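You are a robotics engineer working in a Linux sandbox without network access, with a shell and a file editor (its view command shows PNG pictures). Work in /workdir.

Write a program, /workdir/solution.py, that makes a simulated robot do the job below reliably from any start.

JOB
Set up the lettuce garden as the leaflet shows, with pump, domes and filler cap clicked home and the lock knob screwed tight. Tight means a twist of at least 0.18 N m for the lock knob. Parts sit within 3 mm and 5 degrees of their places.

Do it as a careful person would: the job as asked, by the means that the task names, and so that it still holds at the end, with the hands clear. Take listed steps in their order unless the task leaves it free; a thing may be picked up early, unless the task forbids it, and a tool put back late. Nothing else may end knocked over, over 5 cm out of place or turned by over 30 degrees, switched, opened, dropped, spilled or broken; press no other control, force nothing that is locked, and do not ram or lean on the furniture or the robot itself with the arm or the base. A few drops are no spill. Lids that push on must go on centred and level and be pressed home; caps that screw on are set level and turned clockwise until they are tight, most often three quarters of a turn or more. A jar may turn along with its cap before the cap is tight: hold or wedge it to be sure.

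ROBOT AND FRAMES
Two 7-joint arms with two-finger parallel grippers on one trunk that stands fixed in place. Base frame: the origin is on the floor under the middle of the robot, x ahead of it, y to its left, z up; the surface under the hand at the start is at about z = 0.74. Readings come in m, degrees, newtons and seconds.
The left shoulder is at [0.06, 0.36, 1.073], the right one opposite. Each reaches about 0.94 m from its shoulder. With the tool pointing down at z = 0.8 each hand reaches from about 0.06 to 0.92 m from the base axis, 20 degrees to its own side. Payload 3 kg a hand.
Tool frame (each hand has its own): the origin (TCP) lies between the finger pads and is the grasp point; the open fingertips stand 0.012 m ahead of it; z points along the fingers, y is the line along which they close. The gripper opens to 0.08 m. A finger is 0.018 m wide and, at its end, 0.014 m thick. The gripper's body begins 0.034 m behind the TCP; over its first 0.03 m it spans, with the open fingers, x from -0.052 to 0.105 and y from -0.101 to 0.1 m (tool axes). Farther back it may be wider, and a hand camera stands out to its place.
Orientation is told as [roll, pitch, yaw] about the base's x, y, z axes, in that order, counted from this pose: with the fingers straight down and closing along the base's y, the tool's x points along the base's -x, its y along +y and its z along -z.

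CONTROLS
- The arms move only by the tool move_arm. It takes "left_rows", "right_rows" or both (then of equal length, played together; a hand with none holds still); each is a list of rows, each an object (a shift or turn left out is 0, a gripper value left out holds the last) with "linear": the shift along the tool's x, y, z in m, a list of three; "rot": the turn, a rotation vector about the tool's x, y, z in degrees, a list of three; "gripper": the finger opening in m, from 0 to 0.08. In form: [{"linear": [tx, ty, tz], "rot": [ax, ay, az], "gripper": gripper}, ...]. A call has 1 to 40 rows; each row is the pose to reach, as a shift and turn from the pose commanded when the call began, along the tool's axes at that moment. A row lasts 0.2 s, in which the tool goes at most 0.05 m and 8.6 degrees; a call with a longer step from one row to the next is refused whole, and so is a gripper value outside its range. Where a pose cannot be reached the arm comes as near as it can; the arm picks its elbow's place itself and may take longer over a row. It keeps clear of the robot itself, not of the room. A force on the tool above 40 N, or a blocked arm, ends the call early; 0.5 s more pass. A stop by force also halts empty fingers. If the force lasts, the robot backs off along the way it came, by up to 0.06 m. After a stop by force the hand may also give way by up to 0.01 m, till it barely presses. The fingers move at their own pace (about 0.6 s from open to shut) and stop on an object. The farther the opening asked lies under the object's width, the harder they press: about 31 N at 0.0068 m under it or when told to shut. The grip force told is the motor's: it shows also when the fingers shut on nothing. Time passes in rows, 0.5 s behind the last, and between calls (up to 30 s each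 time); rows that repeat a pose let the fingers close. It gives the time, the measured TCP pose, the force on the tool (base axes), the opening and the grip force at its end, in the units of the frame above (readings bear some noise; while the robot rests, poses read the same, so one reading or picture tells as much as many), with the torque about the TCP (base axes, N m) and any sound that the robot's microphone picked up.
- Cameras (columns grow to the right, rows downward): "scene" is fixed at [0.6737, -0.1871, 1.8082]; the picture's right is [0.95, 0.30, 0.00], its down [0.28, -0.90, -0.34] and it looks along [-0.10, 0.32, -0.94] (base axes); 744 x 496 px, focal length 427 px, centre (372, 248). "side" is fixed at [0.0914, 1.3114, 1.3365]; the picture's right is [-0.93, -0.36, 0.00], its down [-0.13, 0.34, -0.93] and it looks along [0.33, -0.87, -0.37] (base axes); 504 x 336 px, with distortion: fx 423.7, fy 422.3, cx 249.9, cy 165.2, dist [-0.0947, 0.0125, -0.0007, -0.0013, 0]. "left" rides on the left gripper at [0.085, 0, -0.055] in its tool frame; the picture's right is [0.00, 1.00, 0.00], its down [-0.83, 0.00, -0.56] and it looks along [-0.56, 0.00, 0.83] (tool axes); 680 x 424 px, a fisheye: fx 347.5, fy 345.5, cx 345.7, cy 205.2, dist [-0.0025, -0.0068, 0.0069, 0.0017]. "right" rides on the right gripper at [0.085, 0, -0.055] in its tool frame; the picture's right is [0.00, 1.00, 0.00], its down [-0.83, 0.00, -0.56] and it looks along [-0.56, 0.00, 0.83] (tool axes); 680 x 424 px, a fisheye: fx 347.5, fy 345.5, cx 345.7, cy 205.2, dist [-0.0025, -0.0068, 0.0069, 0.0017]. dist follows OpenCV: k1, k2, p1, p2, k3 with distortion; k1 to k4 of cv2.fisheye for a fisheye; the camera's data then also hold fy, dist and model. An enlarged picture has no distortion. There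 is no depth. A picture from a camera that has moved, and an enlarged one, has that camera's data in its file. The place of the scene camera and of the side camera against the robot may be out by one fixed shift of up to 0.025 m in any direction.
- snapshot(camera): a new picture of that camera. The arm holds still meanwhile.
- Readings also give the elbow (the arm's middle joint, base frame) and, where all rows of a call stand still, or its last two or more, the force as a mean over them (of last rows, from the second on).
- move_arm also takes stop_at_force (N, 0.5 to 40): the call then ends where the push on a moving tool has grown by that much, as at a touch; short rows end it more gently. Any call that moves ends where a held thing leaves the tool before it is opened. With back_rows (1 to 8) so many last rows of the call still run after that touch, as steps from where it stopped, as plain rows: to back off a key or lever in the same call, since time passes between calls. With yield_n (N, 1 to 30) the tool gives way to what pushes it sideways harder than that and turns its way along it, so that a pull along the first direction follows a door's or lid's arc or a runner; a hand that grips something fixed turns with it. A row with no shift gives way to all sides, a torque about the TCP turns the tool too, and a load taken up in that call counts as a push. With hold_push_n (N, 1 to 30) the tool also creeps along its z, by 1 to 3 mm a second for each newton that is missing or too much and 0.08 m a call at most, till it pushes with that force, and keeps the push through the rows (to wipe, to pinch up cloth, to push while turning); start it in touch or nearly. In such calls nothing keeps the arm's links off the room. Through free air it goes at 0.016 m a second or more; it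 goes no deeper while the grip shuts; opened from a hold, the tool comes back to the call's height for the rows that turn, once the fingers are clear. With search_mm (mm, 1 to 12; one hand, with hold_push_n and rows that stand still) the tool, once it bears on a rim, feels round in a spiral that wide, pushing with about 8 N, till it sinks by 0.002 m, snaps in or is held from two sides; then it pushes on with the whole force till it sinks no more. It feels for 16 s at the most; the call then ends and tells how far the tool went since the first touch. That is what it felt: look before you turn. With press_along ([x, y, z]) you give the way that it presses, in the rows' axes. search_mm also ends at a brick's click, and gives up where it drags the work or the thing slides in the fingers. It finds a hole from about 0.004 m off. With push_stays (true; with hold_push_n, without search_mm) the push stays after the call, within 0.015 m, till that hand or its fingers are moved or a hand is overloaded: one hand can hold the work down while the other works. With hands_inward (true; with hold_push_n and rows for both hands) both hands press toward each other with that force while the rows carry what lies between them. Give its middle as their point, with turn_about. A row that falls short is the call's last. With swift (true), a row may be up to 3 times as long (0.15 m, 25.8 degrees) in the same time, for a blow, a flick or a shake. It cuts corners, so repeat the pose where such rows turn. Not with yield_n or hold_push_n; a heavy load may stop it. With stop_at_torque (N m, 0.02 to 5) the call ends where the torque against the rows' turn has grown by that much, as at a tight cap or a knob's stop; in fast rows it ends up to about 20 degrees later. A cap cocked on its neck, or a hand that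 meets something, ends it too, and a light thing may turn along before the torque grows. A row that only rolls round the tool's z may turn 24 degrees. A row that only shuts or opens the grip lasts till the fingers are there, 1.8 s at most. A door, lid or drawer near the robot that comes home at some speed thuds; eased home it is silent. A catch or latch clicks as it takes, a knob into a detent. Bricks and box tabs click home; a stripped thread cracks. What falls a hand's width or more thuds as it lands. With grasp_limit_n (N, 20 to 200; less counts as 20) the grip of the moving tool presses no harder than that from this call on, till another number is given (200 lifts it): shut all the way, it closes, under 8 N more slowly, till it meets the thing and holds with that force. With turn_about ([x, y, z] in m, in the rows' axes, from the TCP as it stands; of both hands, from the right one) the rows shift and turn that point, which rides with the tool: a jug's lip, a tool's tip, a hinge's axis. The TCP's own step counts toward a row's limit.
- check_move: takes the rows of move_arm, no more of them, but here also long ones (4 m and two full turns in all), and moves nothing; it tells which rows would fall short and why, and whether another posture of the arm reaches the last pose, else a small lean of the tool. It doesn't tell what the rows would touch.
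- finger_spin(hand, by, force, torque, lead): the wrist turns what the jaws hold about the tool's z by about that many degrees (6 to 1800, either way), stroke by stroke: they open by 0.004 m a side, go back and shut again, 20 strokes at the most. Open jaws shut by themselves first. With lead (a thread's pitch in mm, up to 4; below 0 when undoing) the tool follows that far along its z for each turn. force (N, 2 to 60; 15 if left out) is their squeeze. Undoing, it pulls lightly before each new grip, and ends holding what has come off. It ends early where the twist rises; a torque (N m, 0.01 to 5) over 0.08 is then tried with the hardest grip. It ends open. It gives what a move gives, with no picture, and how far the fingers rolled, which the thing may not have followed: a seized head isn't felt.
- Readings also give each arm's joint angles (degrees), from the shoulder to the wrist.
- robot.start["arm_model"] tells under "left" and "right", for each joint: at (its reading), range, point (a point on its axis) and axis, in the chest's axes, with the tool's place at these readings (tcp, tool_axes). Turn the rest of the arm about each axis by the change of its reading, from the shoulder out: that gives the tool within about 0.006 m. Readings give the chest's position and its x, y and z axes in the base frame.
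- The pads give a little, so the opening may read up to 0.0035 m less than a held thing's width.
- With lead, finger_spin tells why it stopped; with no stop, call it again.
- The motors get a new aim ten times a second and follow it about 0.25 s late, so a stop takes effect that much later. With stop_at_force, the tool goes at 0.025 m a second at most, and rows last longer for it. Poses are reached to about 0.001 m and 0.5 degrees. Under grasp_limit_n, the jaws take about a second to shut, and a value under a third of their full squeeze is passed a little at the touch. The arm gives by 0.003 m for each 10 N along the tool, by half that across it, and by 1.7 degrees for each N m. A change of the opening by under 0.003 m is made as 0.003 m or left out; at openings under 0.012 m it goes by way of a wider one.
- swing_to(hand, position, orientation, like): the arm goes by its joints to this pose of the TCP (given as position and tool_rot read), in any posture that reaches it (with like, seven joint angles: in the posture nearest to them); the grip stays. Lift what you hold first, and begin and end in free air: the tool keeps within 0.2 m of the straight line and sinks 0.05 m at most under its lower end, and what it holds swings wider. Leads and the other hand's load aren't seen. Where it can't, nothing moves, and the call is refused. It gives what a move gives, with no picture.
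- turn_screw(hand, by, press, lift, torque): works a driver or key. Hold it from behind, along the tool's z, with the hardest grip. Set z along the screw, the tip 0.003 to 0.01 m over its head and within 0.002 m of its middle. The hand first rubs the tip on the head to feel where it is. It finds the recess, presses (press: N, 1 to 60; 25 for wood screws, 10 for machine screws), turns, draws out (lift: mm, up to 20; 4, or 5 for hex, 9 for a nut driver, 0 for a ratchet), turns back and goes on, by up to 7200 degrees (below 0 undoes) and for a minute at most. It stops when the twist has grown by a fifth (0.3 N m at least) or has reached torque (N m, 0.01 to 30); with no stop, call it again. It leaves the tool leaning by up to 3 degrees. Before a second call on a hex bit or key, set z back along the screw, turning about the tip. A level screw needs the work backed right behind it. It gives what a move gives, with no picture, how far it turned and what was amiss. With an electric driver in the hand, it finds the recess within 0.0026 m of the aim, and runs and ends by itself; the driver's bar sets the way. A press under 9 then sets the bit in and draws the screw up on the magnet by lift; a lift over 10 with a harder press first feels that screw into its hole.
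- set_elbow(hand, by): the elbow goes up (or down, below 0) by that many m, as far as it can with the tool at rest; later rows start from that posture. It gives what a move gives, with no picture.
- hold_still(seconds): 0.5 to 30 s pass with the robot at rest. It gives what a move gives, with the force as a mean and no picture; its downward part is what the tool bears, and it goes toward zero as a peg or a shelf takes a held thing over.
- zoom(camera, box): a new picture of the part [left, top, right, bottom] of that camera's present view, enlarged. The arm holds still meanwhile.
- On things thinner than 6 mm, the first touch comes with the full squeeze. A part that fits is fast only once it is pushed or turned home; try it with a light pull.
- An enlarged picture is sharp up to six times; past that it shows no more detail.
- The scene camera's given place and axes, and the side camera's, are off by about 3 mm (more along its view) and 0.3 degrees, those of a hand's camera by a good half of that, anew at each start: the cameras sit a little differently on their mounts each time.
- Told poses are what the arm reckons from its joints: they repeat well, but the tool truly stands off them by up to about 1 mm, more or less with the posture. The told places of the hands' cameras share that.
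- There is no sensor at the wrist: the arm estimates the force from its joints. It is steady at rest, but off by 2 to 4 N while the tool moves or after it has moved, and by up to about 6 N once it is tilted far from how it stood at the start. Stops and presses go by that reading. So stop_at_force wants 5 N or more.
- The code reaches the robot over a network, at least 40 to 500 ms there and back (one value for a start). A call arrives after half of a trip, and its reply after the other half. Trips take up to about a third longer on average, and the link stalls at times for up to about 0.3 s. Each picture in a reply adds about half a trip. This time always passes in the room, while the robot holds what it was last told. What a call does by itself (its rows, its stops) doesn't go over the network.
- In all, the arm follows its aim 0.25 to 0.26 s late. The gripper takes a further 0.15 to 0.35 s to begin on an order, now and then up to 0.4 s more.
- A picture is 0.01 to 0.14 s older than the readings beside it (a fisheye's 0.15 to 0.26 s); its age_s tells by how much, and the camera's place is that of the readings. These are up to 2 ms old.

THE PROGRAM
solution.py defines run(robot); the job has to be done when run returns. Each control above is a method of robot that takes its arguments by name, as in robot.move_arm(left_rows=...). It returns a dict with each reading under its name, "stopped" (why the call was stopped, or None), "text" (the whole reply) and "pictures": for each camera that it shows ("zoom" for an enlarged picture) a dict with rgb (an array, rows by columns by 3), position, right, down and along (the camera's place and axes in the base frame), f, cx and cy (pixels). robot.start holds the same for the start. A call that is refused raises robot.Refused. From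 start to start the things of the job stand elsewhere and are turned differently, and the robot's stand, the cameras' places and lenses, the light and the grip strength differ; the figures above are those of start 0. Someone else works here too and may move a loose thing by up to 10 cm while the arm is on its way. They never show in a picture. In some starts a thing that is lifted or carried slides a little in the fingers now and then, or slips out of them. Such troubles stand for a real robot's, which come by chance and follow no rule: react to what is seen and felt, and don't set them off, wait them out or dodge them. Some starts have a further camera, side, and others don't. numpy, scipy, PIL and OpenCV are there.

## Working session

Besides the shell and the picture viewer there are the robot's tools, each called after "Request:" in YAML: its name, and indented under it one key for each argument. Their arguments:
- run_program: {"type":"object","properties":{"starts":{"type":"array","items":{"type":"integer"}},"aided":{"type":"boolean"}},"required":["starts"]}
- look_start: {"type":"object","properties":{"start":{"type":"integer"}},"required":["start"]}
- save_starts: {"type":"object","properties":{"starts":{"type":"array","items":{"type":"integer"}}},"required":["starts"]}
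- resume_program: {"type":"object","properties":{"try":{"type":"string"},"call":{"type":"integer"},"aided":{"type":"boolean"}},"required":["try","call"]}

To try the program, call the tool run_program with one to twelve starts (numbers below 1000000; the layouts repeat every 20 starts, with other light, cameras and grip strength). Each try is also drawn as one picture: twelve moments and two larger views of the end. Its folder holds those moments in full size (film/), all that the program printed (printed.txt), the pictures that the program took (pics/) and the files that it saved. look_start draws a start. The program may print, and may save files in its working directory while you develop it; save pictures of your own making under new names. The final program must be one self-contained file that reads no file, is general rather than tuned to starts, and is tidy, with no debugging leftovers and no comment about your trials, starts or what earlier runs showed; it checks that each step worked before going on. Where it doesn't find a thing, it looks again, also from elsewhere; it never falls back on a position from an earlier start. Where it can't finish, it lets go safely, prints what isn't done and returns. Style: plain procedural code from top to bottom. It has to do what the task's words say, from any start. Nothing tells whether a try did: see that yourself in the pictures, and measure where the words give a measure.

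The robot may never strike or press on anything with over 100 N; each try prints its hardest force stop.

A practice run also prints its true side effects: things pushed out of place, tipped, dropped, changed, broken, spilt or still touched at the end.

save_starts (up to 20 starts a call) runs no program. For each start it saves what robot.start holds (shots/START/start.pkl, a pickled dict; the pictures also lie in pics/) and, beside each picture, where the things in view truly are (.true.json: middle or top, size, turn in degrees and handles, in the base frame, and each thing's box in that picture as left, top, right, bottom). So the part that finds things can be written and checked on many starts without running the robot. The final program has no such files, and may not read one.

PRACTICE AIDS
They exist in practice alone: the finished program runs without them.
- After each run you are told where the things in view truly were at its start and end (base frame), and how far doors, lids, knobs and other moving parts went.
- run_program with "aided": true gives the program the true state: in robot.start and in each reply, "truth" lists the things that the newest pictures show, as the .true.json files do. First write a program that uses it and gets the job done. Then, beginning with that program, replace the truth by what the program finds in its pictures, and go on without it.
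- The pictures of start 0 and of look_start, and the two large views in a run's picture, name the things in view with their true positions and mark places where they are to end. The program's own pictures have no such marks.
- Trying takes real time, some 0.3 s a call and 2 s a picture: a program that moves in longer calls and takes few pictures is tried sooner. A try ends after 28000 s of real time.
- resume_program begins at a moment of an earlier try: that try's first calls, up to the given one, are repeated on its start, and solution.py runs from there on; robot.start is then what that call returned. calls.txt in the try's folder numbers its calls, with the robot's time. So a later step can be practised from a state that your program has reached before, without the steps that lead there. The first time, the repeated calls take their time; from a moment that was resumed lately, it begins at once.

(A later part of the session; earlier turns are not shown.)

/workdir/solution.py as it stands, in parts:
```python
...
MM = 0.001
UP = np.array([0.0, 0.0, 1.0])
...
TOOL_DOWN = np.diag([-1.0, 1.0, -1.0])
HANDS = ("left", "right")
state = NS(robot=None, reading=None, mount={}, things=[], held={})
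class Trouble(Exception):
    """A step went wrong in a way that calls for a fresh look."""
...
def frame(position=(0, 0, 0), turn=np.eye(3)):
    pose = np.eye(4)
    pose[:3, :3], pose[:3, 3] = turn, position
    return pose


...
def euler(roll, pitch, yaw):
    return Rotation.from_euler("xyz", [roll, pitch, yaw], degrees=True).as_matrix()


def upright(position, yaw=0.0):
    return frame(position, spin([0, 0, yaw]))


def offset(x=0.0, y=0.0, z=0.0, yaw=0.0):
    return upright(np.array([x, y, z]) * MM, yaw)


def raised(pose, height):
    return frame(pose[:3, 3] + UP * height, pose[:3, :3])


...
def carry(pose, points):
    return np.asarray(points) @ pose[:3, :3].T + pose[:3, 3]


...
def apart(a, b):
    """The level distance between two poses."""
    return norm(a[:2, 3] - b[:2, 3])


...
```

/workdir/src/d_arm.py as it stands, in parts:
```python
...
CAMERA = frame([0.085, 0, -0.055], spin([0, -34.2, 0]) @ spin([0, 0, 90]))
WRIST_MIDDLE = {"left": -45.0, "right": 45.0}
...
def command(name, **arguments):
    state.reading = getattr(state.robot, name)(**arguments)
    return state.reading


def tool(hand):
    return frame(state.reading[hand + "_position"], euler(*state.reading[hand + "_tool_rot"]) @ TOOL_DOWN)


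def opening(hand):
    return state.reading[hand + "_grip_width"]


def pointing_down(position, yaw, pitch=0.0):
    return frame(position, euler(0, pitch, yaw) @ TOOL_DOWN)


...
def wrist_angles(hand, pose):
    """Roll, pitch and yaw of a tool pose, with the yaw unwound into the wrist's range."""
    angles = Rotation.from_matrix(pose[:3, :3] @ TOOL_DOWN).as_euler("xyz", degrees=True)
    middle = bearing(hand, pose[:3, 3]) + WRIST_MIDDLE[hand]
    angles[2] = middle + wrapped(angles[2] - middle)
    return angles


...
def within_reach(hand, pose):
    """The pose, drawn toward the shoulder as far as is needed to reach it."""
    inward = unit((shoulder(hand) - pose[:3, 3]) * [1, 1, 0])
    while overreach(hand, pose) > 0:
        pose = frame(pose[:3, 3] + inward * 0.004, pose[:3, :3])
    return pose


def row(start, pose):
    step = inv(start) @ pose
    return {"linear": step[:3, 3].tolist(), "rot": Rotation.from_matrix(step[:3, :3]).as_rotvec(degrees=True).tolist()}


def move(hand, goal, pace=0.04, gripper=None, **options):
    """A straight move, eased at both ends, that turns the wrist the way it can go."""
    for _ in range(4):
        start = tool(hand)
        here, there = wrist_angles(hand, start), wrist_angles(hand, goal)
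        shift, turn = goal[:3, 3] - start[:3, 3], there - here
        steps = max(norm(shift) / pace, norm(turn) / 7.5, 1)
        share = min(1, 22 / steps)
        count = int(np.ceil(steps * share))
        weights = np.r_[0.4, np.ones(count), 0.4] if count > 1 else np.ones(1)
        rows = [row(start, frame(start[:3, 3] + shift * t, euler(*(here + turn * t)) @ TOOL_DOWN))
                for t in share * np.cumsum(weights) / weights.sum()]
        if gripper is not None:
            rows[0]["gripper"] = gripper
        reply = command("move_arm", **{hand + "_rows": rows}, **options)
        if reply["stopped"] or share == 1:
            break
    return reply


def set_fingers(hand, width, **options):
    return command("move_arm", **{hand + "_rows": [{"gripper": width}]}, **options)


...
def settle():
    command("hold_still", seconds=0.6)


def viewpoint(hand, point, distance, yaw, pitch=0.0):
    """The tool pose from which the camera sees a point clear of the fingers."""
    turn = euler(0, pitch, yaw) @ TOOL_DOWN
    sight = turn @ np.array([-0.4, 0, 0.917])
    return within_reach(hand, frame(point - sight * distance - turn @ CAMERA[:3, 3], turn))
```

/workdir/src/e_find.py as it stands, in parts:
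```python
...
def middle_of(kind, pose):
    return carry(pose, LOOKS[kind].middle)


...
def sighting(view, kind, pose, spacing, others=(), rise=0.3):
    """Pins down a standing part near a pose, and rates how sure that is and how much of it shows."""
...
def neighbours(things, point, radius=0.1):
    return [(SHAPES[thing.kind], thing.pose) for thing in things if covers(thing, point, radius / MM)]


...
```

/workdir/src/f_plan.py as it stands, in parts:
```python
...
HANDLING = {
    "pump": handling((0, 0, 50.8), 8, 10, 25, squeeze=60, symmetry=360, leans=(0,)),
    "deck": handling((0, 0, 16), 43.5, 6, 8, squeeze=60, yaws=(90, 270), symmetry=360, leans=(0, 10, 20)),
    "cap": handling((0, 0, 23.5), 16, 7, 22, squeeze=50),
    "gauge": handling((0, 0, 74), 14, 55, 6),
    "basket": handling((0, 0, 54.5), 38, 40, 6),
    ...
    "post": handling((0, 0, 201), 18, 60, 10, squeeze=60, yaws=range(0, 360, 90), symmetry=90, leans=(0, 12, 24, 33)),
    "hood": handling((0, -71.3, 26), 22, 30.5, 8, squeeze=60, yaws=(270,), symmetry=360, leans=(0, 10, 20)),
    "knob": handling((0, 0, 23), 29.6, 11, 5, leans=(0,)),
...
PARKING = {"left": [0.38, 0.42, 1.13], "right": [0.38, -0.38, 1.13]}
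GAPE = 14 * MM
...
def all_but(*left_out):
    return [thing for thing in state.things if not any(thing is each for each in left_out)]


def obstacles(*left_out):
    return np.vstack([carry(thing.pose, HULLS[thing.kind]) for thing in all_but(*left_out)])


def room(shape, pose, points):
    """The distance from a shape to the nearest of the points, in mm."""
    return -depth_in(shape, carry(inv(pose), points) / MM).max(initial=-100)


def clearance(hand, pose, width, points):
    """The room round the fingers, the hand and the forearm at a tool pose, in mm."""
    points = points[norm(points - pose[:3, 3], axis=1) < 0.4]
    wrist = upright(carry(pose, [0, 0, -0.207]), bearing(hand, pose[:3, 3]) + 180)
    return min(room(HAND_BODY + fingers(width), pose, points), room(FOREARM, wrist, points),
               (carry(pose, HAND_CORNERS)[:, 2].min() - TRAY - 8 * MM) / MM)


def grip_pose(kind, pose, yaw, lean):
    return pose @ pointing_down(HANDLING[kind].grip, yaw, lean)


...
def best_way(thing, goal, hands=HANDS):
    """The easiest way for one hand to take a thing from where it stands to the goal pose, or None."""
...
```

```bash
cd /workdir; python - <<'E'
p='src/f_plan.py'; s=open(p).read()
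s=s.replace('yaws=(270,), symmetry=360','yaws=(270, 90), symmetry=360')
open(p,'w').write(s)
p='src/d_arm.py'; s=open(p).read()
old=s[s.index('def move(hand'):s.index('def set_fingers')]
new='''def course(hand, start, goal, pace):
    """Poses on the straight way between two poses, eased at both ends, with the wrist turning the way it can go."""
    here, there = wrist_angles(hand, start), wrist_angles(hand, goal)
    shift, turn = goal[:3, 3] - start[:3, 3], there - here
    count = int(np.ceil(max(norm(shift) / pace, norm(turn) / 7.5, 1)))
    weights = np.r_[0.4, np.ones(count), 0.4] if count > 1 else np.ones(1)
    return [frame(start[:3, 3] + shift * share, euler(*(here + turn * share)) @ TOOL_DOWN)
            for share in np.cumsum(weights) / weights.sum()]


def move(hand, goal, pace=0.04, gripper=None, **options):
    """A straight move, pace metres to a row. Tells why it was stopped, or None."""
    for _ in range(4):
        start = tool(hand)
        poses = course(hand, start, goal, pace)
        poses, rest = (poses, []) if len(poses) <= 24 else (poses[:22], poses[22:])
        rows = [row(start, pose) for pose in poses]
        if gripper is not None:
            rows[0]["gripper"] = gripper
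        stopped = command("move_arm", **{hand + "_rows": rows}, **options)["stopped"]
        if stopped or not rest:
            return stopped


'''
s=s.replace(old,new)
open(p,'w').write(s)
E
cat > src/g_work.py <<'E'

# ---------------------------------------------------------------- handling

CALIBRATION_VIEWS = [(0.24, 0, 0), (0.30, 25, 0), (0.36, 0, 40), (0.24, 0, 90), (0.24, 0, 150)]


def the(kind):
    return next(thing for thing in state.things if thing.kind == kind)


def hiding(thing, *left_out, radius=0.1):
    return neighbours(all_but(thing, *left_out), middle_of(thing.kind, thing.pose), radius)


def go(hand, goal, **options):
    stopped = move(hand, goal, **options)
    if stopped:
        raise Trouble(f"the {hand} arm was stopped: {stopped}")


def travel(hand, goal, gripper=None):
    """Goes up, across at the lowest height that has room for the hand and its load, and down."""
    start, load = tool(hand), state.held.get(hand)
    points = obstacles(load and load.thing)

    def roomy(pose):
        return (clearance(hand, pose, opening(hand), points) > 18
                and (not load or room(SHAPES[load.thing.kind], pose @ load.hold, points) > 18))

    for height in max(start[2, 3], goal[2, 3]) + np.arange(0, 0.32, 0.02):
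        first, last = (within_reach(hand, raised(pose, height - pose[2, 3])) for pose in (start, goal))
        if all(roomy(pose) for pose in [first, *course(hand, first, last, 0.03)]):
            break
    if height > start[2, 3] + 0.002:
        go(hand, first)
    go(hand, last, gripper=gripper)
    if height > goal[2, 3] + 0.002:
        go(hand, goal)


def park(hand):
    if norm(tool(hand)[:3, 3] - PARKING[hand]) > 0.02:
        travel(hand, pointing_down(PARKING[hand], 0))


def call_up(hand):
    """Sends the other hand out of the way, and calibrates this one's camera if that has not been done."""
    park(HANDS[hand == "left"])
    if hand in state.mount:
        return
    deck, views = the("deck"), []
    for distance, pitch, yaw in CALIBRATION_VIEWS:
        travel(hand, viewpoint(hand, deck.pose[:3, 3], distance, yaw * np.sign(WRIST_MIDDLE[hand]), pitch), 0.08)
        settle()
        views.append(look(hand, deck.pose[:3, 3], 0.12))
    start = sighting(views[0], "deck", deck.pose, 3 * MM, hiding(deck)).pose
    found = fit(views, SHAPES["deck"], start, [4, 4, 1, 0.3, 0.3, 2], hiding(deck), reaches=(6, 4, 3, 2, 1.2, 0.7, 0.5),
                mount_leeway=[2, 2, 2, 0.2, 0.2, 0.2])
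    note("calibrated", hand, found.quality, (found.mount - CAMERA)[:3, 3] / MM, found.pose[:3, 3])
    state.mount[hand], deck.pose = found.mount, found.pose


def pick(thing, way):
    hand, kind, how = way.hand, thing.kind, HANDLING[thing.kind]
    rise = 0.13 if kind in LARGE else 0.065
    travel(hand, raised(grip_pose(kind, thing.pose, way.yaw, way.lean), rise), 0.08)
    settle()
    middle = middle_of(kind, thing.pose) + UP * LOOKS[kind].top * MM / 2
    view = look(hand, middle, (LOOKS[kind].radius + 25) * MM)
    found = sighting(view, kind, thing.pose, 2.5 * MM, hiding(thing))
    note("sight", kind, found.score, (found.pose - thing.pose)[:3, 3] / MM, err(kind, found.pose))
    thing.pose = found.pose
    grip = grip_pose(kind, thing.pose, way.yaw, way.lean)
    go(hand, raised(grip, 0.035), pace=0.02, gripper=how.width + GAPE)
    go(hand, grip, pace=0.005, stop_at_force=8)
    settle()
    if norm(tool(hand)[:3, 3] - grip[:3, 3]) > 0.4 * MM:
        go(hand, grip)
    set_fingers(hand, 0, grasp_limit_n=how.squeeze)
    hold = inv(tool(hand)) @ thing.pose
    hold[1, 3] -= carry(hold, how.grip)[1]
    state.held[hand] = NS(thing=thing, hold=hold)
    note("gripped", kind, opening(hand), carry(hold, how.grip) / MM)
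    go(hand, raised(tool(hand), (LOOKS[kind].foot + 12) * MM), pace=0.012)


def measure_hold(hand):
    load = state.held[hand]
    kind, pose = load.thing.kind, tool(hand) @ load.hold
    middle = middle_of(kind, pose) + UP * LOOKS[kind].top * MM / 2
    views = [look(hand, point, radius) for point, radius in (
        [(carry(tool(hand), [0.04, side * 0.06, 0.02]), 0.1) for side in (-1, 1)] if kind in LARGE
        else [(middle, max(0.6 * LOOKS[kind].top, 35) * MM)])]
    found = fit(views, SHAPES[kind], pose, [1, 0.3, 1, 0.3, 1.5, 2 if LOOKS[kind].period else 0.01], about=views[0].tool)
    change = inv(views[0].tool) @ found.pose @ inv(pose) @ views[0].tool
    note("hold", kind, found.quality, change[:3, 3] / MM, Rotation.from_matrix(change[:3, :3]).as_rotvec(degrees=True),
         err(kind, found.pose), "expected", err(kind, pose))
    load.hold = inv(tool(hand)) @ found.pose
    return views


def measure_host(hand, host, point, views):
    load = state.held[hand]
    others = hiding(host, load.thing) + [(SHAPES[load.thing.kind], tool(hand) @ load.hold)]
    if load.thing.kind != "deck":
        views = [look(hand, point, 0.08 if host.kind in LARGE else 0.04)]
    leeway = [2, 2, 1, 0.2, 0.2, 1] if host.kind in LARGE else [2, 2, 0.5, 0.01, 0.01, 1 if LOOKS[host.kind].period else 0.01]
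    found = fit(views, SHAPES[host.kind], host.pose, leeway, others)
    note("host", host.kind, found.quality, (found.pose - host.pose)[:3, 3] / MM, err(host.kind, found.pose))
    host.pose = found.pose


def place(thing, way, host, seat):
    hand, kind, how = way.hand, thing.kind, HANDLING[thing.kind]
    load = state.held[hand]

    def seated():
        return host.pose @ seat @ offset(yaw=way.turn) @ inv(load.hold)

    hover = raised(seated(), how.entry + 0.022)
    if kind == "hood":
        aside = carry(hover, [0.065, 0.04, 0.03]) - (host.pose @ seat)[:3, 3]
        hover = frame(-aside * [1, 1, 0]) @ hover
    travel(hand, hover)
    settle()
    views = measure_hold(hand)
    measure_host(hand, host, (host.pose @ seat)[:3, 3] + UP * how.entry, views)
    goal = seated()
    if kind == "hood":
        go(hand, raised(goal, how.entry + 0.022), pace=0.02)
    go(hand, raised(goal, how.entry + 0.004), pace=0.005, stop_at_force=8)
    settle()
    stopped = move(hand, raised(goal, max(how.entry - 0.006, how.short)), pace=0.0015, stop_at_force=6)
    note("entry", kind, stopped, (tool(hand) - goal)[:3, 3] / MM)
    down = (goal[:3, :3].T @ -UP).tolist()
    if stopped and tool(hand)[2, 3] - goal[2, 3] > how.entry - 0.0015 and how.entry > 0.005:
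        command("move_arm", **{hand + "_rows": [{}] * 5}, hold_push_n=max(how.push, 8), search_mm=4, press_along=down)
        note("search", kind, (tool(hand) - goal)[:3, 3] / MM)
        goal[:2, 3] = tool(hand)[:2, 3]
    if tool(hand)[2, 3] - goal[2, 3] > how.short + 0.002 and how.entry > 0.012:
        stopped = move(hand, raised(goal, how.short + 0.001), pace=0.003, stop_at_force=8)
        note("slide", kind, stopped, (tool(hand) - goal)[:3, 3] / MM)
    if how.push:
        command("move_arm", **{hand + "_rows": [{}] * 8}, hold_push_n=how.push, press_along=down)
        note("press", kind, (tool(hand) - goal)[:3, 3] / MM, state.reading["text"].split("\n")[0])
    if kind == "knob":
        for _ in range(3):
            command("finger_spin", hand=hand, by=900, force=20, torque=0.24, lead=1.0)
            note("spin", (tool(hand) - goal)[:3, 3] / MM, state.reading["text"])
            break
    set_fingers(hand, how.width + GAPE / 2)
    del state.held[hand]
    thing.pose, thing.seat = host.pose @ seat, seat
    go(hand, raised(tool(hand), 0.06), pace=0.02)
    settle()
    view = look(hand, thing.pose[:3, 3] + UP * LOOKS[kind].top * MM / 2, (LOOKS[kind].radius + 25) * MM)
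    found = fit([view], SHAPES[kind], thing.pose, [1, 1, 2, 1, 1, 2 if LOOKS[kind].period else 0.01], hiding(thing))
    note("placed", kind, found.quality, (found.pose - thing.pose)[:3, 3] / MM, err(kind, thing.pose))


def install(kind, host, seat):
    loose = [thing for thing in state.things if thing.kind == kind and thing.seat is None]
    ways = [(way, thing) for thing in loose for way in [best_way(thing, host.pose @ seat)] if way]
    if not ways:
        note("no way", kind)
        return
    way, thing = min(ways, key=lambda each: each[0].effort)
    note("way", kind, way)
    call_up(way.hand)
    pick(thing, way)
    place(thing, way, host, seat)
    return thing


def assemble():
    base = the("base")
    install("pump", base, offset(z=4))
    deck = install("deck", base, offset(z=85))
    install("cap", deck, offset(*CAP_HOLE, -7))
    install("gauge", deck, offset(*GAUGE_HOLE, -55))
    baskets = [install("basket", deck, offset(*hole, -40)) for hole in BASKET_HOLES]
    for basket in baskets:
        install("plug", basket, offset(z=2))
    for basket in baskets:
        install("dome", basket, offset(z=52))
    post = install("post", base, offset(*SOCKET, 25))
    post.pose = base.pose @ post.seat
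    hood = install("hood", post, offset(z=200))
    install("knob", hood, offset(z=19))
E
cat > dev/hook.py <<'E'

import pickle as _pk, time as _tm, traceback as _tb
np.set_printoptions(precision=2, suppress=True, linewidth=200)
_look, _command = look, command
_dev = NS(n=0, calls=0, tag='', save=True, truth=[], log=open('log.txt', 'w', buffering=1), t0=_tm.time())
def _fmt(x):
    if isinstance(x, (float, np.floating)): return '%.3g' % x
    if isinstance(x, NS): return ' '.join(f'{k}={_fmt(v)}' for k, v in vars(x).items() if not isinstance(v, (np.ndarray, NS, list)))
    if isinstance(x, np.ndarray) and abs(x).max() < 1.3 and x.size == 3 and x[2] > .7 and x[0] > .3: return str(x.round(4).tolist())
    return str(x).replace('\n', ' / ')
def note(*a):
    _dev.log.write(f'#{_dev.calls} v{_dev.n} ' + ' '.join(map(_fmt, a)) + '\n')
def _true(t):
    n = t['name'].split()[-1]; c = np.array(t['centre']); T = upright([c[0], c[1], t['foot_top_z'][0]], t['yaw'])
    return n, T @ {'base': offset(0, -14.1), 'deck': offset(0, 0, 6), 'hood': offset(0, 51.2)}.get(n, np.eye(4))
def err(kind, pose):
    c = [(p, t) for t in _dev.truth for n, p in [_true(t)] if n == kind]
    if not c: return 'err -'
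    p, t = min(c, key=lambda x: norm((x[0] - pose)[:3, 3]))
    return 'err %s tilt %s' % (((pose - p)[:3, 3] / MM).round(1), t['tilt'])
def look(hand, point, radius):
    v = _look(hand, point, radius); _dev.n += 1; v.name = f'v{_dev.n:03d}_{_tb.extract_stack(limit=2)[0].name}'
    if _dev.save:
        cv2.imwrite(v.name + '.jpg', v.rgb[..., ::-1], [cv2.IMWRITE_JPEG_QUALITY, 95, cv2.IMWRITE_JPEG_SAMPLING_FACTOR, cv2.IMWRITE_JPEG_SAMPLING_FACTOR_444])
        _pk.dump({**{k: x for k, x in vars(v).items() if k != 'rgb'}, 'things': state.things, 'held': state.held, 'mounts': state.mount, 'truth': _dev.truth, 'calls': _dev.calls}, open(v.name + '.pkl', 'wb'))
    return v
class _Robot:
    def __init__(s, r): s.r, s.start, s.Refused = r, r.start, r.Refused
    def __getattr__(s, name):
        def call(**kw):
            _dev.calls += 1
            r = getattr(s.r, name)(**kw)
            if r.get('truth') and name == 'zoom': _dev.truth = r['truth']
            if name != 'zoom':
                h = kw.get('hand') or next((x for x in HANDS if x + '_rows' in kw), None)
                o = {k: (len(v) if k.endswith('rows') else v) for k, v in kw.items() if k != 'press_along'}
                rest = ' / '.join(l for l in r['text'].split('\n') if not l.startswith(('left_', 'right_', 'chest', 'time_s')))
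                if h: _dev.log.write(f"   .{_dev.calls} t={r['time_s']} {name} {o} p={r[h+'_position']} r={r[h+'_tool_rot']} F={r[h+'_wrist_force']} M={r[h+'_moment']} w={r[h+'_grip_width']} g={r[h+'_grip_force']} STOP={r['stopped']} | {rest}\n")
            return r
        return call
E
cat > dev/m_aided.py <<'E'

def run(robot):
    state.robot, state.reading = _Robot(robot), robot.start
    seen = list(robot.start['truth'])
    _pk.dump(robot.start, open('start.pkl', 'wb'))
    for h in HANDS: move(h, raised(tool(h), 1.13 - tool(h)[2, 3]))
    for h in HANDS: move(h, pointing_down(PARKING[h], 0))
    for c in ('scene', 'left', 'right'): seen += state.robot.snapshot(camera=c)['truth']
    out = [_true(t) for t in seen]
    H = [p for n, p in out if n == 'hood'][0]
    out += [('cap', H @ offset(143, -129)), ('knob', H @ offset(143, -67.5)), ('dome', H @ offset(54, -187)), ('dome', H @ offset(120, -187)), ('dome', H @ offset(-12, -187))]
    for n, p in out:
        if not any(t.kind == n and apart(p, t.pose) < 0.012 for t in state.things): state.things.append(NS(kind=n, pose=p, seat=None))
    note([t.kind for t in state.things])
    try:
        assemble()
    except Exception:
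        note(_tb.format_exc()); print(_tb.format_exc()[-300:])
    print('real', _tm.time() - _dev.t0, 'calls', _dev.calls)
E
cat > dev/mk.sh <<'E'
#!/bin/bash
cd /workdir; cat src/[a-z]_*.py dev/hook.py "$@" > solution.py; python -m py_compile solution.py && wc -l solution.py
E
chmod +x dev/mk.sh; dev/mk.sh dev/m_aided.py
```

```text
1019 solution.py
```

Request:
run_program:
  starts: [4,5,7]
  aided: true

```text
start 4: the program ran to its end; ended at 885 s after 413 calls; force stops 0; side effects: none; picture: runs/012_start4/film.png
truly, at the start (base frame, m): garden base middle [0.59, -0.006, 0.782], turned -93.0 degrees; grow deck middle [0.612, 0.315, 0.757], turned -90.0 degrees; water gauge middle [0.575, 0.175, 0.785], turned -90.0 degrees; grow basket middle [0.512, 0.387, 0.771], turned -90.0 degrees; seed plug middle [0.453, 0.387, 0.774], turned -90.0 degrees; grow basket middle [0.512, 0.319, 0.771], turned -90.0 degrees; seed plug middle [0.453, 0.319, 0.774], turned -90.0 degrees; grow basket middle [0.512, 0.251, 0.771], turned -90.0 degrees; seed plug middle [0.453, 0.251, 0.774], turned -90.0 degrees; grow basket middle [0.512, 0.183, 0.771], turned -90.0 degrees; seed plug middle [0.453, 0.183, 0.774], turned -90.0 degrees; lamp post middle [0.637, -0.41, 0.859], turned -85.0 degrees; lamp hood middle [0.577, -0.273, 0.757], turned -85.0 degrees; water pump middle [0.64, 0.175, 0.768], turned -90.0 degrees; grow dome middle [0.449, -0.092, 0.758], turned 159.0 degrees; grow dome middle [0.44, -0.274, 0.762], turned -85.0 degrees
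truly, at the end (base frame, m): garden base middle [0.595, -0.006, 0.782], turned -90.0 degrees; grow deck middle [0.582, -0.006, 0.832], turned -91.0 degrees; water gauge middle [0.618, -0.007, 0.811], turned -91.0 degrees; grow basket middle [0.556, 0.056, 0.812], turned -76.0 degrees; seed plug middle [0.453, 0.387, 0.774], turned -90.0 degrees; grow basket middle [0.61, 0.055, 0.812], turned -45.0 degrees; seed plug middle [0.453, 0.319, 0.774], turned -90.0 degrees; grow basket middle [0.555, -0.067, 0.812], turned -45.0 degrees; seed plug middle [0.453, 0.251, 0.774], turned -90.0 degrees; grow basket middle [0.609, -0.068, 0.812], turned -61.0 degrees; seed plug middle [0.453, 0.183, 0.774], turned -90.0 degrees; lamp post middle [0.654, -0.006, 0.881], turned -90.0 degrees; lamp hood middle [0.602, -0.006, 0.976], turned -90.0 degrees; water pump middle [0.581, -0.006, 0.77], turned -90.0 degrees; grow dome middle [0.609, -0.068, 0.855], turned 134.0 degrees; grow dome middle [0.555, -0.067, 0.855], turned -75.0 degrees
real 502.70108914375305 calls 413

start 5: the program ran to its end; ended at 826 s after 414 calls; force stops 0; side effects: none; picture: runs/012_start5/film.png
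truly, at the start (base frame, m): garden base middle [0.541, 0.055, 0.782], turned -90.0 degrees; grow deck middle [0.562, 0.365, 0.757], turned -90.0 degrees; water gauge middle [0.525, 0.225, 0.785], turned -90.0 degrees; grow basket middle [0.462, 0.437, 0.771], turned -90.0 degrees; seed plug middle [0.403, 0.437, 0.774], turned -90.0 degrees; grow basket middle [0.462, 0.369, 0.771], turned -90.0 degrees; seed plug middle [0.403, 0.369, 0.774], turned -90.0 degrees; grow basket middle [0.462, 0.301, 0.771], turned -90.0 degrees; seed plug middle [0.403, 0.301, 0.774], turned -90.0 degrees; grow basket middle [0.462, 0.233, 0.771], turned -90.0 degrees; seed plug middle [0.403, 0.233, 0.774], turned -90.0 degrees; lamp post middle [0.597, -0.379, 0.859], turned -90.0 degrees; lamp hood middle [0.55, -0.237, 0.757], turned -90.0 degrees; water pump middle [0.59, 0.225, 0.768], turned -90.0 degrees; grow dome middle [0.411, -0.036, 0.758], turned -13.0 degrees; grow dome middle [0.414, -0.225, 0.762], turned -90.0 degrees
truly, at the end (base frame, m): garden base middle [0.541, 0.055, 0.782], turned -90.0 degrees; grow deck middle [0.528, 0.056, 0.832], turned -90.0 degrees; water gauge middle [0.564, 0.055, 0.811], turned -90.0 degrees; grow basket middle [0.556, 0.118, 0.812], turned -90.0 degrees; seed plug middle [0.403, 0.437, 0.774], turned -90.0 degrees; grow basket middle [0.502, 0.118, 0.812], turned -136.0 degrees; seed plug middle [0.403, 0.369, 0.774], turned -90.0 degrees; grow basket middle [0.502, -0.007, 0.812], turned -130.0 degrees; seed plug middle [0.403, 0.301, 0.774], turned -90.0 degrees; grow basket middle [0.556, -0.007, 0.812], turned -58.0 degrees; seed plug middle [0.403, 0.233, 0.774], turned -90.0 degrees; lamp post middle [0.329,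 0.02, 0.749], turned 96.0 degrees; lamp hood middle [0.555, 0.058, 0.887], turned -90.0 degrees; water pump middle [0.527, 0.055, 0.77], turned -90.0 degrees; grow dome middle [0.556, -0.007, 0.855], turned -44.0 degrees; grow dome middle [0.502, -0.007, 0.855], turned -85.0 degrees
real 473.7019212245941 calls 414

start 7: the program ran to its end; ended at 668 s after 367 calls; force stops 0; side effects: garden hood is still touched; picture: runs/012_start7/film.png
truly, at the start (base frame, m): garden base middle [0.636, -0.069, 0.782], turned -86.0 degrees; grow deck middle [0.712, 0.254, 0.757], turned -92.0 degrees; water gauge middle [0.67, 0.115, 0.785], turned -92.0 degrees; grow basket middle [0.614, 0.329, 0.771], turned -92.0 degrees; seed plug middle [0.555, 0.331, 0.774], turned -92.0 degrees; grow basket middle [0.612, 0.261, 0.771], turned -92.0 degrees; seed plug middle [0.553, 0.263, 0.774], turned -92.0 degrees; grow basket middle [0.61, 0.193, 0.771], turned -92.0 degrees; seed plug middle [0.551, 0.195, 0.774], turned -92.0 degrees; grow basket middle [0.608, 0.125, 0.771], turned -92.0 degrees; seed plug middle [0.549, 0.127, 0.774], turned -92.0 degrees; lamp post middle [0.745, -0.455, 0.859], turned -90.0 degrees; lamp hood middle [0.699, -0.313, 0.757], turned -90.0 degrees; water pump middle [0.735, 0.113, 0.768], turned -92.0 degrees; grow dome middle [0.501, -0.27, 0.758], turned 105.0 degrees; grow dome middle [0.562, -0.301, 0.762], turned -90.0 degrees
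truly, at the end (base frame, m): garden base middle [0.636, -0.068, 0.782], turned -86.0 degrees; grow deck middle [0.622, -0.069, 0.832], turned -86.0 degrees; water gauge middle [0.659, -0.067, 0.811], turned -100.0 degrees; grow basket middle [0.592, -0.009, 0.812], turned -132.0 degrees; seed plug middle [0.555, 0.331, 0.774], turned -92.0 degrees; grow basket middle [0.646, -0.005, 0.812], turned -131.0 degrees; seed plug middle [0.553, 0.263, 0.774], turned -92.0 degrees; grow basket middle [0.6, -0.133, 0.812], turned -133.0 degrees; seed plug middle [0.551, 0.195, 0.774], turned -92.0 degrees; grow basket middle [0.654, -0.128, 0.812], turned -42.0 degrees; seed plug middle [0.549, 0.127, 0.774], turned -92.0 degrees; lamp post middle [0.713, -0.066, 0.855], turned -86.0 degrees; lamp hood middle [0.617, -0.285, 0.757], turned -83.0 degrees; water pump middle [0.622, -0.069, 0.77], turned -86.0 degrees; grow dome middle [0.592, -0.009, 0.855], turned 109.0 degrees; grow dome middle [0.6, -0.133, 0.855], turned -103.0 degrees
"solution.py", line 789, in go
    raise Trouble(f"the {hand} arm was stopped: {stopped}")
<run_path>.Trouble: the right arm was stopped: stopped in row 9 (right hand): the force on the tool changed by as much as was asked; the commanded pose now lies on the row's line, as far along as the tool got

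real 377.2288556098938 calls 367
```

```bash
cd /workdir; grep -v '^   \.' runs/012_start4/log.txt | cut -c1-260
```

```text
#7 v0 ['base', 'deck', 'gauge', 'basket', 'plug', 'basket', 'plug', 'basket', 'plug', 'basket', 'plug', 'post', 'hood', 'pump', 'dome', 'dome', 'cap', 'knob', 'dome', 'dome']
#7 v0 way pump hand=left yaw=315 lean=0 turn=0 effort=56.5
#26 v5 calibrated left 0.915 [-0.98 -0.02  1.99] [0.612, 0.3148, 0.7495]
#30 v6 sight pump 0.688 [-0.49 -0.76 -0.75] err [-0.5 -0.8 -0.8] tilt 0
#35 v6 gripped pump 0.0075 [0.25 0.   0.15]
#41 v7 hold pump 0.909 [-1.09  0.43 -0.05] [0.02 0.68 0.27] err [-1.4 -0.9 -0.7] tilt 0 expected err [-1.3 -0.3 -0.8] tilt 0
#42 v8 host base 0.726 [-0.5  -1.1  -0.11] err [-0.5 -1.1 -0.1] tilt 0
#45 v8 entry pump None [-0.   -0.09  4.42]
#46 v8 press pump [-0.3  -0.69  1.32] time_s: 80.2
#50 v9 placed pump 0.736 [-0.52 -0.34  0.3 ] err [-0.6 -0.4 -2.1] tilt 0
#50 v9 way deck hand=left yaw=270 lean=0 turn=0 effort=29
#54 v10 sight deck 0.884 [-0.13  0.08 -0.06] err [-0.1 -0.1 -0.6] tilt 0
#58 v10 gripped deck 0.0436 [ 0.26 -0.   -0.24]
#64 v12 hold deck 0.891 [-0.64  0.3  -0.3 ] [0.07 0.09 0.01] err [-0.5 -0.3  0.3] tilt 0 expected err [ 0.1 -0.1  0. ] tilt 0
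#64 v12 host base 0.853 [-0.2   0.94  0.1 ] err [-0.7 -0.2 -0. ] tilt 0
#67 v12 entry deck None [-0.15 -0.49  0.36]
#68 v12 press deck [ 0.15  0.11 -0.14] time_s: 121.8
#72 v13 placed deck 0.832 [ 0.86 -0.4   0.29] err [-1.4 -0.7 -0. ] tilt 0
#72 v13 way cap hand=right yaw=105 lean=0 turn=0 effort=43.7
#94 v18 calibrated right 0.875 [ 1.66 -0.14 -0.65] [0.5771, -0.0055, 0.8244]
#98 v19 sight cap 0.721 [ 0.1   0.47 -0.42] err -
#103 v19 gripped cap 0.0167 [ 0.17  0.   -0.28]
#108 v20 hold cap 0.897 [ 0.09  0.22 -0.44] [-0.02  1.54  0.  ] err - expected err -
#109 v21 host deck 0.953 [-0.34 -0.03  0.36] err [-0.2 -0.5 -0.2] tilt 0
#112 v21 entry cap None [-0.45  0.35  1.65]
#113 v21 press cap [ 0.05  0.55 -0.05] time_s: 211.0
#117 v22 placed cap 0.68 [ 0.03 -0.17  0.22] err -
#117 v22 way gauge hand=left yaw=90 lean=0 turn=0 effort=36.9
#123 v23 sight gauge 0.869 [ 0.67  0.1  -0.68] err [ 0.7  0.1 -0.7] tilt 0
#128 v23 gripped gauge 0.0132 [ 0.03  0.   -0.52]
#133 v24 hold gauge 0.84 [ 0.69  0.44 -0.4 ] [ 0.01 -1.51  0.  ] err [ 2.1 -0.2 -0.6] tilt 0 expected err [ 0.8 -0.5 -1. ] tilt 0
#134 v25 host deck 0.878 [-0.19  0.26  0.26] err [-0.4 -0.2  0. ] tilt 0
#137 v25 entry gauge None [ 0.69  0.44 48.85]
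#138 v25 slide gauge None [-0.81 -0.26  1.05]
#139 v25 press gauge [-0.41 -0.56  0.05] time_s: 264.8
#143 v26 placed gauge 0.848 [-0.28 -0.58 -0.1 ] err [ 0.2  0.7 -0.2] tilt 0
#143 v26 way basket hand=left yaw=45 lean=0 turn=15 effort=48.1
#147 v27 sight basket 0.832 [ 0.38  0.04 -0.04] err [ 0.4  0.  -0. ] tilt 0
#152 v27 gripped basket 0.0367 [ 0.11  0.   -0.16]
#157 v28 hold basket 0.851 [-0.23  0.41 -0.34] [-0.27  0.2   0.  ] err [-0.1 -0.4  0.4] tilt 0 expected err [-0.5 -1.   0.1] tilt 0
#158 v29 host deck 0.946 [-1.71  0.11  0.51] err [-0.1 -0.1  0.5] tilt 0
#161 v29 entry basket None [-0.12 -0.11 33.79]
#162 v29 slide basket None [-0.42 -0.21  1.39]
#163 v29 press basket [ 0.08 -0.01 -0.51] time_s: 312.8
#167 v30 placed basket 0.798 [-0.13 -0.28 -0.75] err [0.4 0.5 0.8] tilt 0
#167 v30 way basket hand=left yaw=45 lean=0 turn=45 effort=46
#171 v31 sight basket 0.793 [0.36 0.04 0.17] err [0.4 0.  0.2] tilt 0
#176 v31 gripped basket 0.0367 [ 0.62  0.   -0.06]
#181 v32 hold basket 0.868 [-0.12  0.44  0.18] [0.08 0.19 0.  ] err [-0.2 -0.4 -0.1] tilt 0 expected err [-0.1 -0.7  0.1] tilt 0
#182 v33 host deck 0.95 [0.08 0.15 0.83] err [-0.1  0.   1.4] tilt 0
#185 v33 entry basket None [ 0.09  0.42 34.01]
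#186 v33 slide basket None [-0.01  0.22  0.61]
#187 v33 press basket [ 0.69 -0.28 -0.99] time_s: 359.5
#191 v34 placed basket 0.848 [ 1.11 -0.45 -1.19] err [-0.5  0.2  1.1] tilt 0
#191 v34 way basket hand=left yaw=45 lean=0 turn=45 effort=51.1
#195 v35 sight basket 0.792 [ 0.4  -0.15 -0.14] err [ 0.4 -0.2 -0.1] tilt 0
#200 v35 gripped basket 0.0367 [-0.11 -0.    0.04]
#206 v36 hold basket 0.888 [ 0.38  0.45 -0.6 ] [ 0.07  0.45 -0.  ] err [-0.6 -0.2 -0.2] tilt 0 expected err [ 0.2 -0.6 -0.8] tilt 0
#207 v37 host deck 0.899 [-0.21 -0.65 -0.42] err [-0.3 -0.6  0.9] tilt 0
#210 v37 entry basket None [-0.13 -0.25 33.65]
#211 v37 slide basket None [-0.03  0.25  1.25]
#212 v37 press basket [ 0.67 -0.05 -1.35] time_s: 406.5
#216 v38 placed basket 0.742 [ 0.69  0.04 -1.34] err [-1.1 -0.1  1.4] tilt 0
#216 v38 way basket hand=left yaw=60 lean=0 turn=30 effort=51.1
#220 v39 sight basket 0.747 [0.3  0.15 0.05] err [0.3 0.2 0.1] tilt 0
#225 v39 gripped basket 0.037 [-0.27  0.   -0.35]
#231 v40 hold basket 0.884 [ 0.09  0.45 -0.03] [ 0.    0.13 -0.  ] err [ 0.5 -0.2  0.2] tilt 0 expected err [ 0.7 -0.6  0.2] tilt 0
#232 v41 host deck 0.783 [0.01 0.69 1.46] err [-0.3  0.1  2.4] tilt 0
#235 v41 entry basket None [-0.63 -0.32 33.36]
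#236 v41 slide basket None [0.4711, 0.078, 1.2557]
#237 v41 press basket [ 0.67  0.18 -2.54] time_s: 452.6
#241 v42 placed basket 0.839 [ 0.85 -0.18 -2.54] err [-1.4  0.4  2.4] tilt 0
#241 v42 no way plug
#241 v42 no way plug
#241 v42 no way plug
#241 v42 no way plug
#241 v42 way dome hand=right yaw=30 lean=0 turn=45 effort=33.4
#247 v43 sight dome 0.648 [-0.03 -0.54  0.32] err [  6.4 -65.2   0.3] tilt 0
#252 v43 gripped dome 0.0352 [ 0.59 -0.   -0.72]
#258 v44 hold dome 0.693 [ 1.85  0.24 -1.51] [-0.27 -1.06  0.  ] err [100.7 150.7 124.7] tilt 0 expected err [102.  149.9 123.2] tilt 0
#259 v45 host basket 0.825 [ 0.1   0.09 -0.96] err [ 0.5  0.6 -0.2] tilt 0
#262 v45 entry dome stopped in row 7 (right hand): the force on the tool changed by as much as was asked; the commanded pose now lies on the row's line, as far along as the tool got [0.1  0.6  3.51]
#263 v45 press dome [0.1  0.9  1.71] time_s: 521.4
#267 v46 placed dome 0.773 [ 1.5  -0.1   0.59] err [102.6 150.4  96.8] tilt 0
#267 v46 way dome hand=right yaw=75 lean=0 turn=15 effort=31.2
#271 v47 sight dome 0.658 [ 0.13 -0.51  0.39] err [  12.3 -130.9    0.4] tilt 0
#276 v47 gripped dome 0.0343 [ 0.29  0.   -0.19]
#282 v48 hold dome 0.571 [ 2.15  0.25 -1.48] [-0.1  -0.74  0.  ] err [154.6 148.  126. ] tilt 0 expected err [156.4 147.6 124.5] tilt 0
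#283 v49 host basket 0.851 [ 1.47 -0.63 -1.47] err [-0.  -0.5 -0.4] tilt 0
#286 v49 entry dome stopped in row 7 (right hand): the force on the tool changed by as much as was asked; the commanded pose now lies on the row's line, as far along as the tool got [-0.25  0.6   3.58]
#287 v49 press dome [-0.35  0.9   2.18] time_s: 568.8
#291 v50 placed dome 0.824 [ 0.65 -0.51  0.12] err [158.1 146.7  96.6] tilt 0
#291 v50 way dome hand=right yaw=75 lean=0 turn=15 effort=28.8
#295 v51 sight dome 0.783 [0.17 0.59 0.23] err [0.2 0.6 0.2] tilt 0
#299 v51 gripped dome 0.0343 [ 0.1   0.   -0.13]
#304 v52 hold dome 0.808 [0.16 0.27 0.08] [ 0.42  0.55 -0.  ] err [-0.4 -0.9  0.5] tilt 1 expected err [-0.  -1.   0.5] tilt 1
#305 v53 host basket 0.824 [ 1.4  -0.19 -1.84] err [ 0.3 -0.3 -0.4] tilt 0
#308 v53 entry dome None [0.4  0.23 1.59]
#309 v53 press dome [1.1  0.53 0.39] time_s: 610.7
#313 v54 placed dome 0.845 [0.9836, 0.8754, 0.8692] err [-1.5 -1.  -0.4] tilt 0
#313 v54 way dome hand=right yaw=240 lean=0 turn=-135 effort=41.3
#317 v55 sight dome 0.775 [ 0.25 -0.24  0.28] err [ 0.2 -0.2  0.3] tilt 0
#322 v55 gripped dome 0.0354 [-0.32  0.    0.12]
#328 v56 hold dome 0.674 [0.26 0.17 0.14] [ 0.17  0.45 -0.  ] err [-0.  -0.6 -0.4] tilt 1 expected err [ 0.5 -0.6 -0.2] tilt 1
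#329 v57 host basket 0.821 [ 1.44 -0.24 -2.73] err [ 0.   0.2 -0.3] tilt 0
#332 v57 entry dome None [0.4  0.11 1.54]
#333 v57 press dome [1.1  0.71 0.24] time_s: 653.6
#337 v58 placed dome 0.747 [1.14 0.44 0.38] err [-0.6 -0.7 -0.3] tilt 0
#337 v58 way post hand=right yaw=90 lean=0 turn=0 effort=24.5
#341 v59 sight post 0.872 [-0.77 -1.33  0.12] err [-0.8 -1.3  0.1] tilt 0
#346 v59 gripped post 0.0174 [-0.53  0.    0.08]
#351 v60 hold post 0.846 [-1.17  0.17  0.58] [ 0.44 -0.31 -0.2 ] err [ 0.4 -0.2 -0.2] tilt 0 expected err [-1.7  1.3  0.4] tilt 0
#352 v61 host base 0.804 [ 1.25  0.44 -1.14] err [ 0.6  0.3 -1.2] tilt 0
#355 v61 entry post None [-0.05 -0.12 54.15]
#356 v61 slide post None [0.25 0.28 1.45]
#357 v61 press post [0.15 0.68 1.25] time_s: 701.2
#361 v62 placed post 0.952 [-0.68 -0.1   1.08] err [ 0.6 -0.3 -1.6] tilt 0
#361 v62 way hood hand=right yaw=90 lean=0 turn=0 effort=25.6
#366 v63 sight hood 0.986 [13.62 -4.51 -0.12] err [ 0.4  0.1 -0.1] tilt 0
#371 v63 gripped hood 0.0216 [-0.14  0.    0.02]
#377 v65 hold hood 0.912 [ 0.49 -0.01 -0.35] [-0.   -0.14  0.11] err [ 0.1 -0.4  0.9] tilt 0 expected err [ 0.5 -0.3  0.4] tilt 0
#378 v66 host post 0.171 [0.49 0.55 0.06] err [ 1.1  0.2 -1.6] tilt 0
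#382 v66 entry hood None [-0.46  0.28 25.24]
#383 v66 slide hood None [-0.26  0.08  1.94]
#384 v66 press hood [0.14 0.58 1.44] time_s: 750.9
#388 v67 placed hood 0.77 [ 1.35 -0.13  2.45] err [ 5.2 -0.9  5.4] tilt 3
#388 v67 way knob hand=right yaw=90 lean=0 turn=0 effort=29.6
#392 v68 sight knob 0.32 [ 1.78 -0.07 -0.52] err -
#397 v68 gripped knob 0.0288 [0.01 0.   0.22]
#402 v69 hold knob 0.402 [-2.68  0.12  1.89] [-0.06 -1.11 -0.  ] err - expected err -
#403 v70 host hood 0.617 [ 0.09  0.05 -1.22] err [ 5.3 -0.8  4.2] tilt 3
#406 v70 entry knob stopped in row 7 (right hand): the force on the tool changed by as much as was asked; the commanded pose now lies on the row's line, as far along as the tool got [ 0.52  0.62 12.33]
#407 v70 search knob [4.32 1.82 7.13]
#408 v70 press knob [ 0.2  -0.5   7.13] time_s: 813.8
#409 v70 spin [0.7  1.1  4.93] time_s: 879.5 / left_position: [0.3827, 0.4212, 1.1277] / left_tool_rot: [-0.2, 0.1, -0.5] / left_wrist_force: [0.2, -0.1, 0.6] / left_mean force: [0.25, -0.08, 0.59] / left_moment: [0.04, -0.13, 0.07] / left_grip_width: 0.0451 /
#413 v71 placed knob 0.16 [-0.65  0.05  3.55] err -
```

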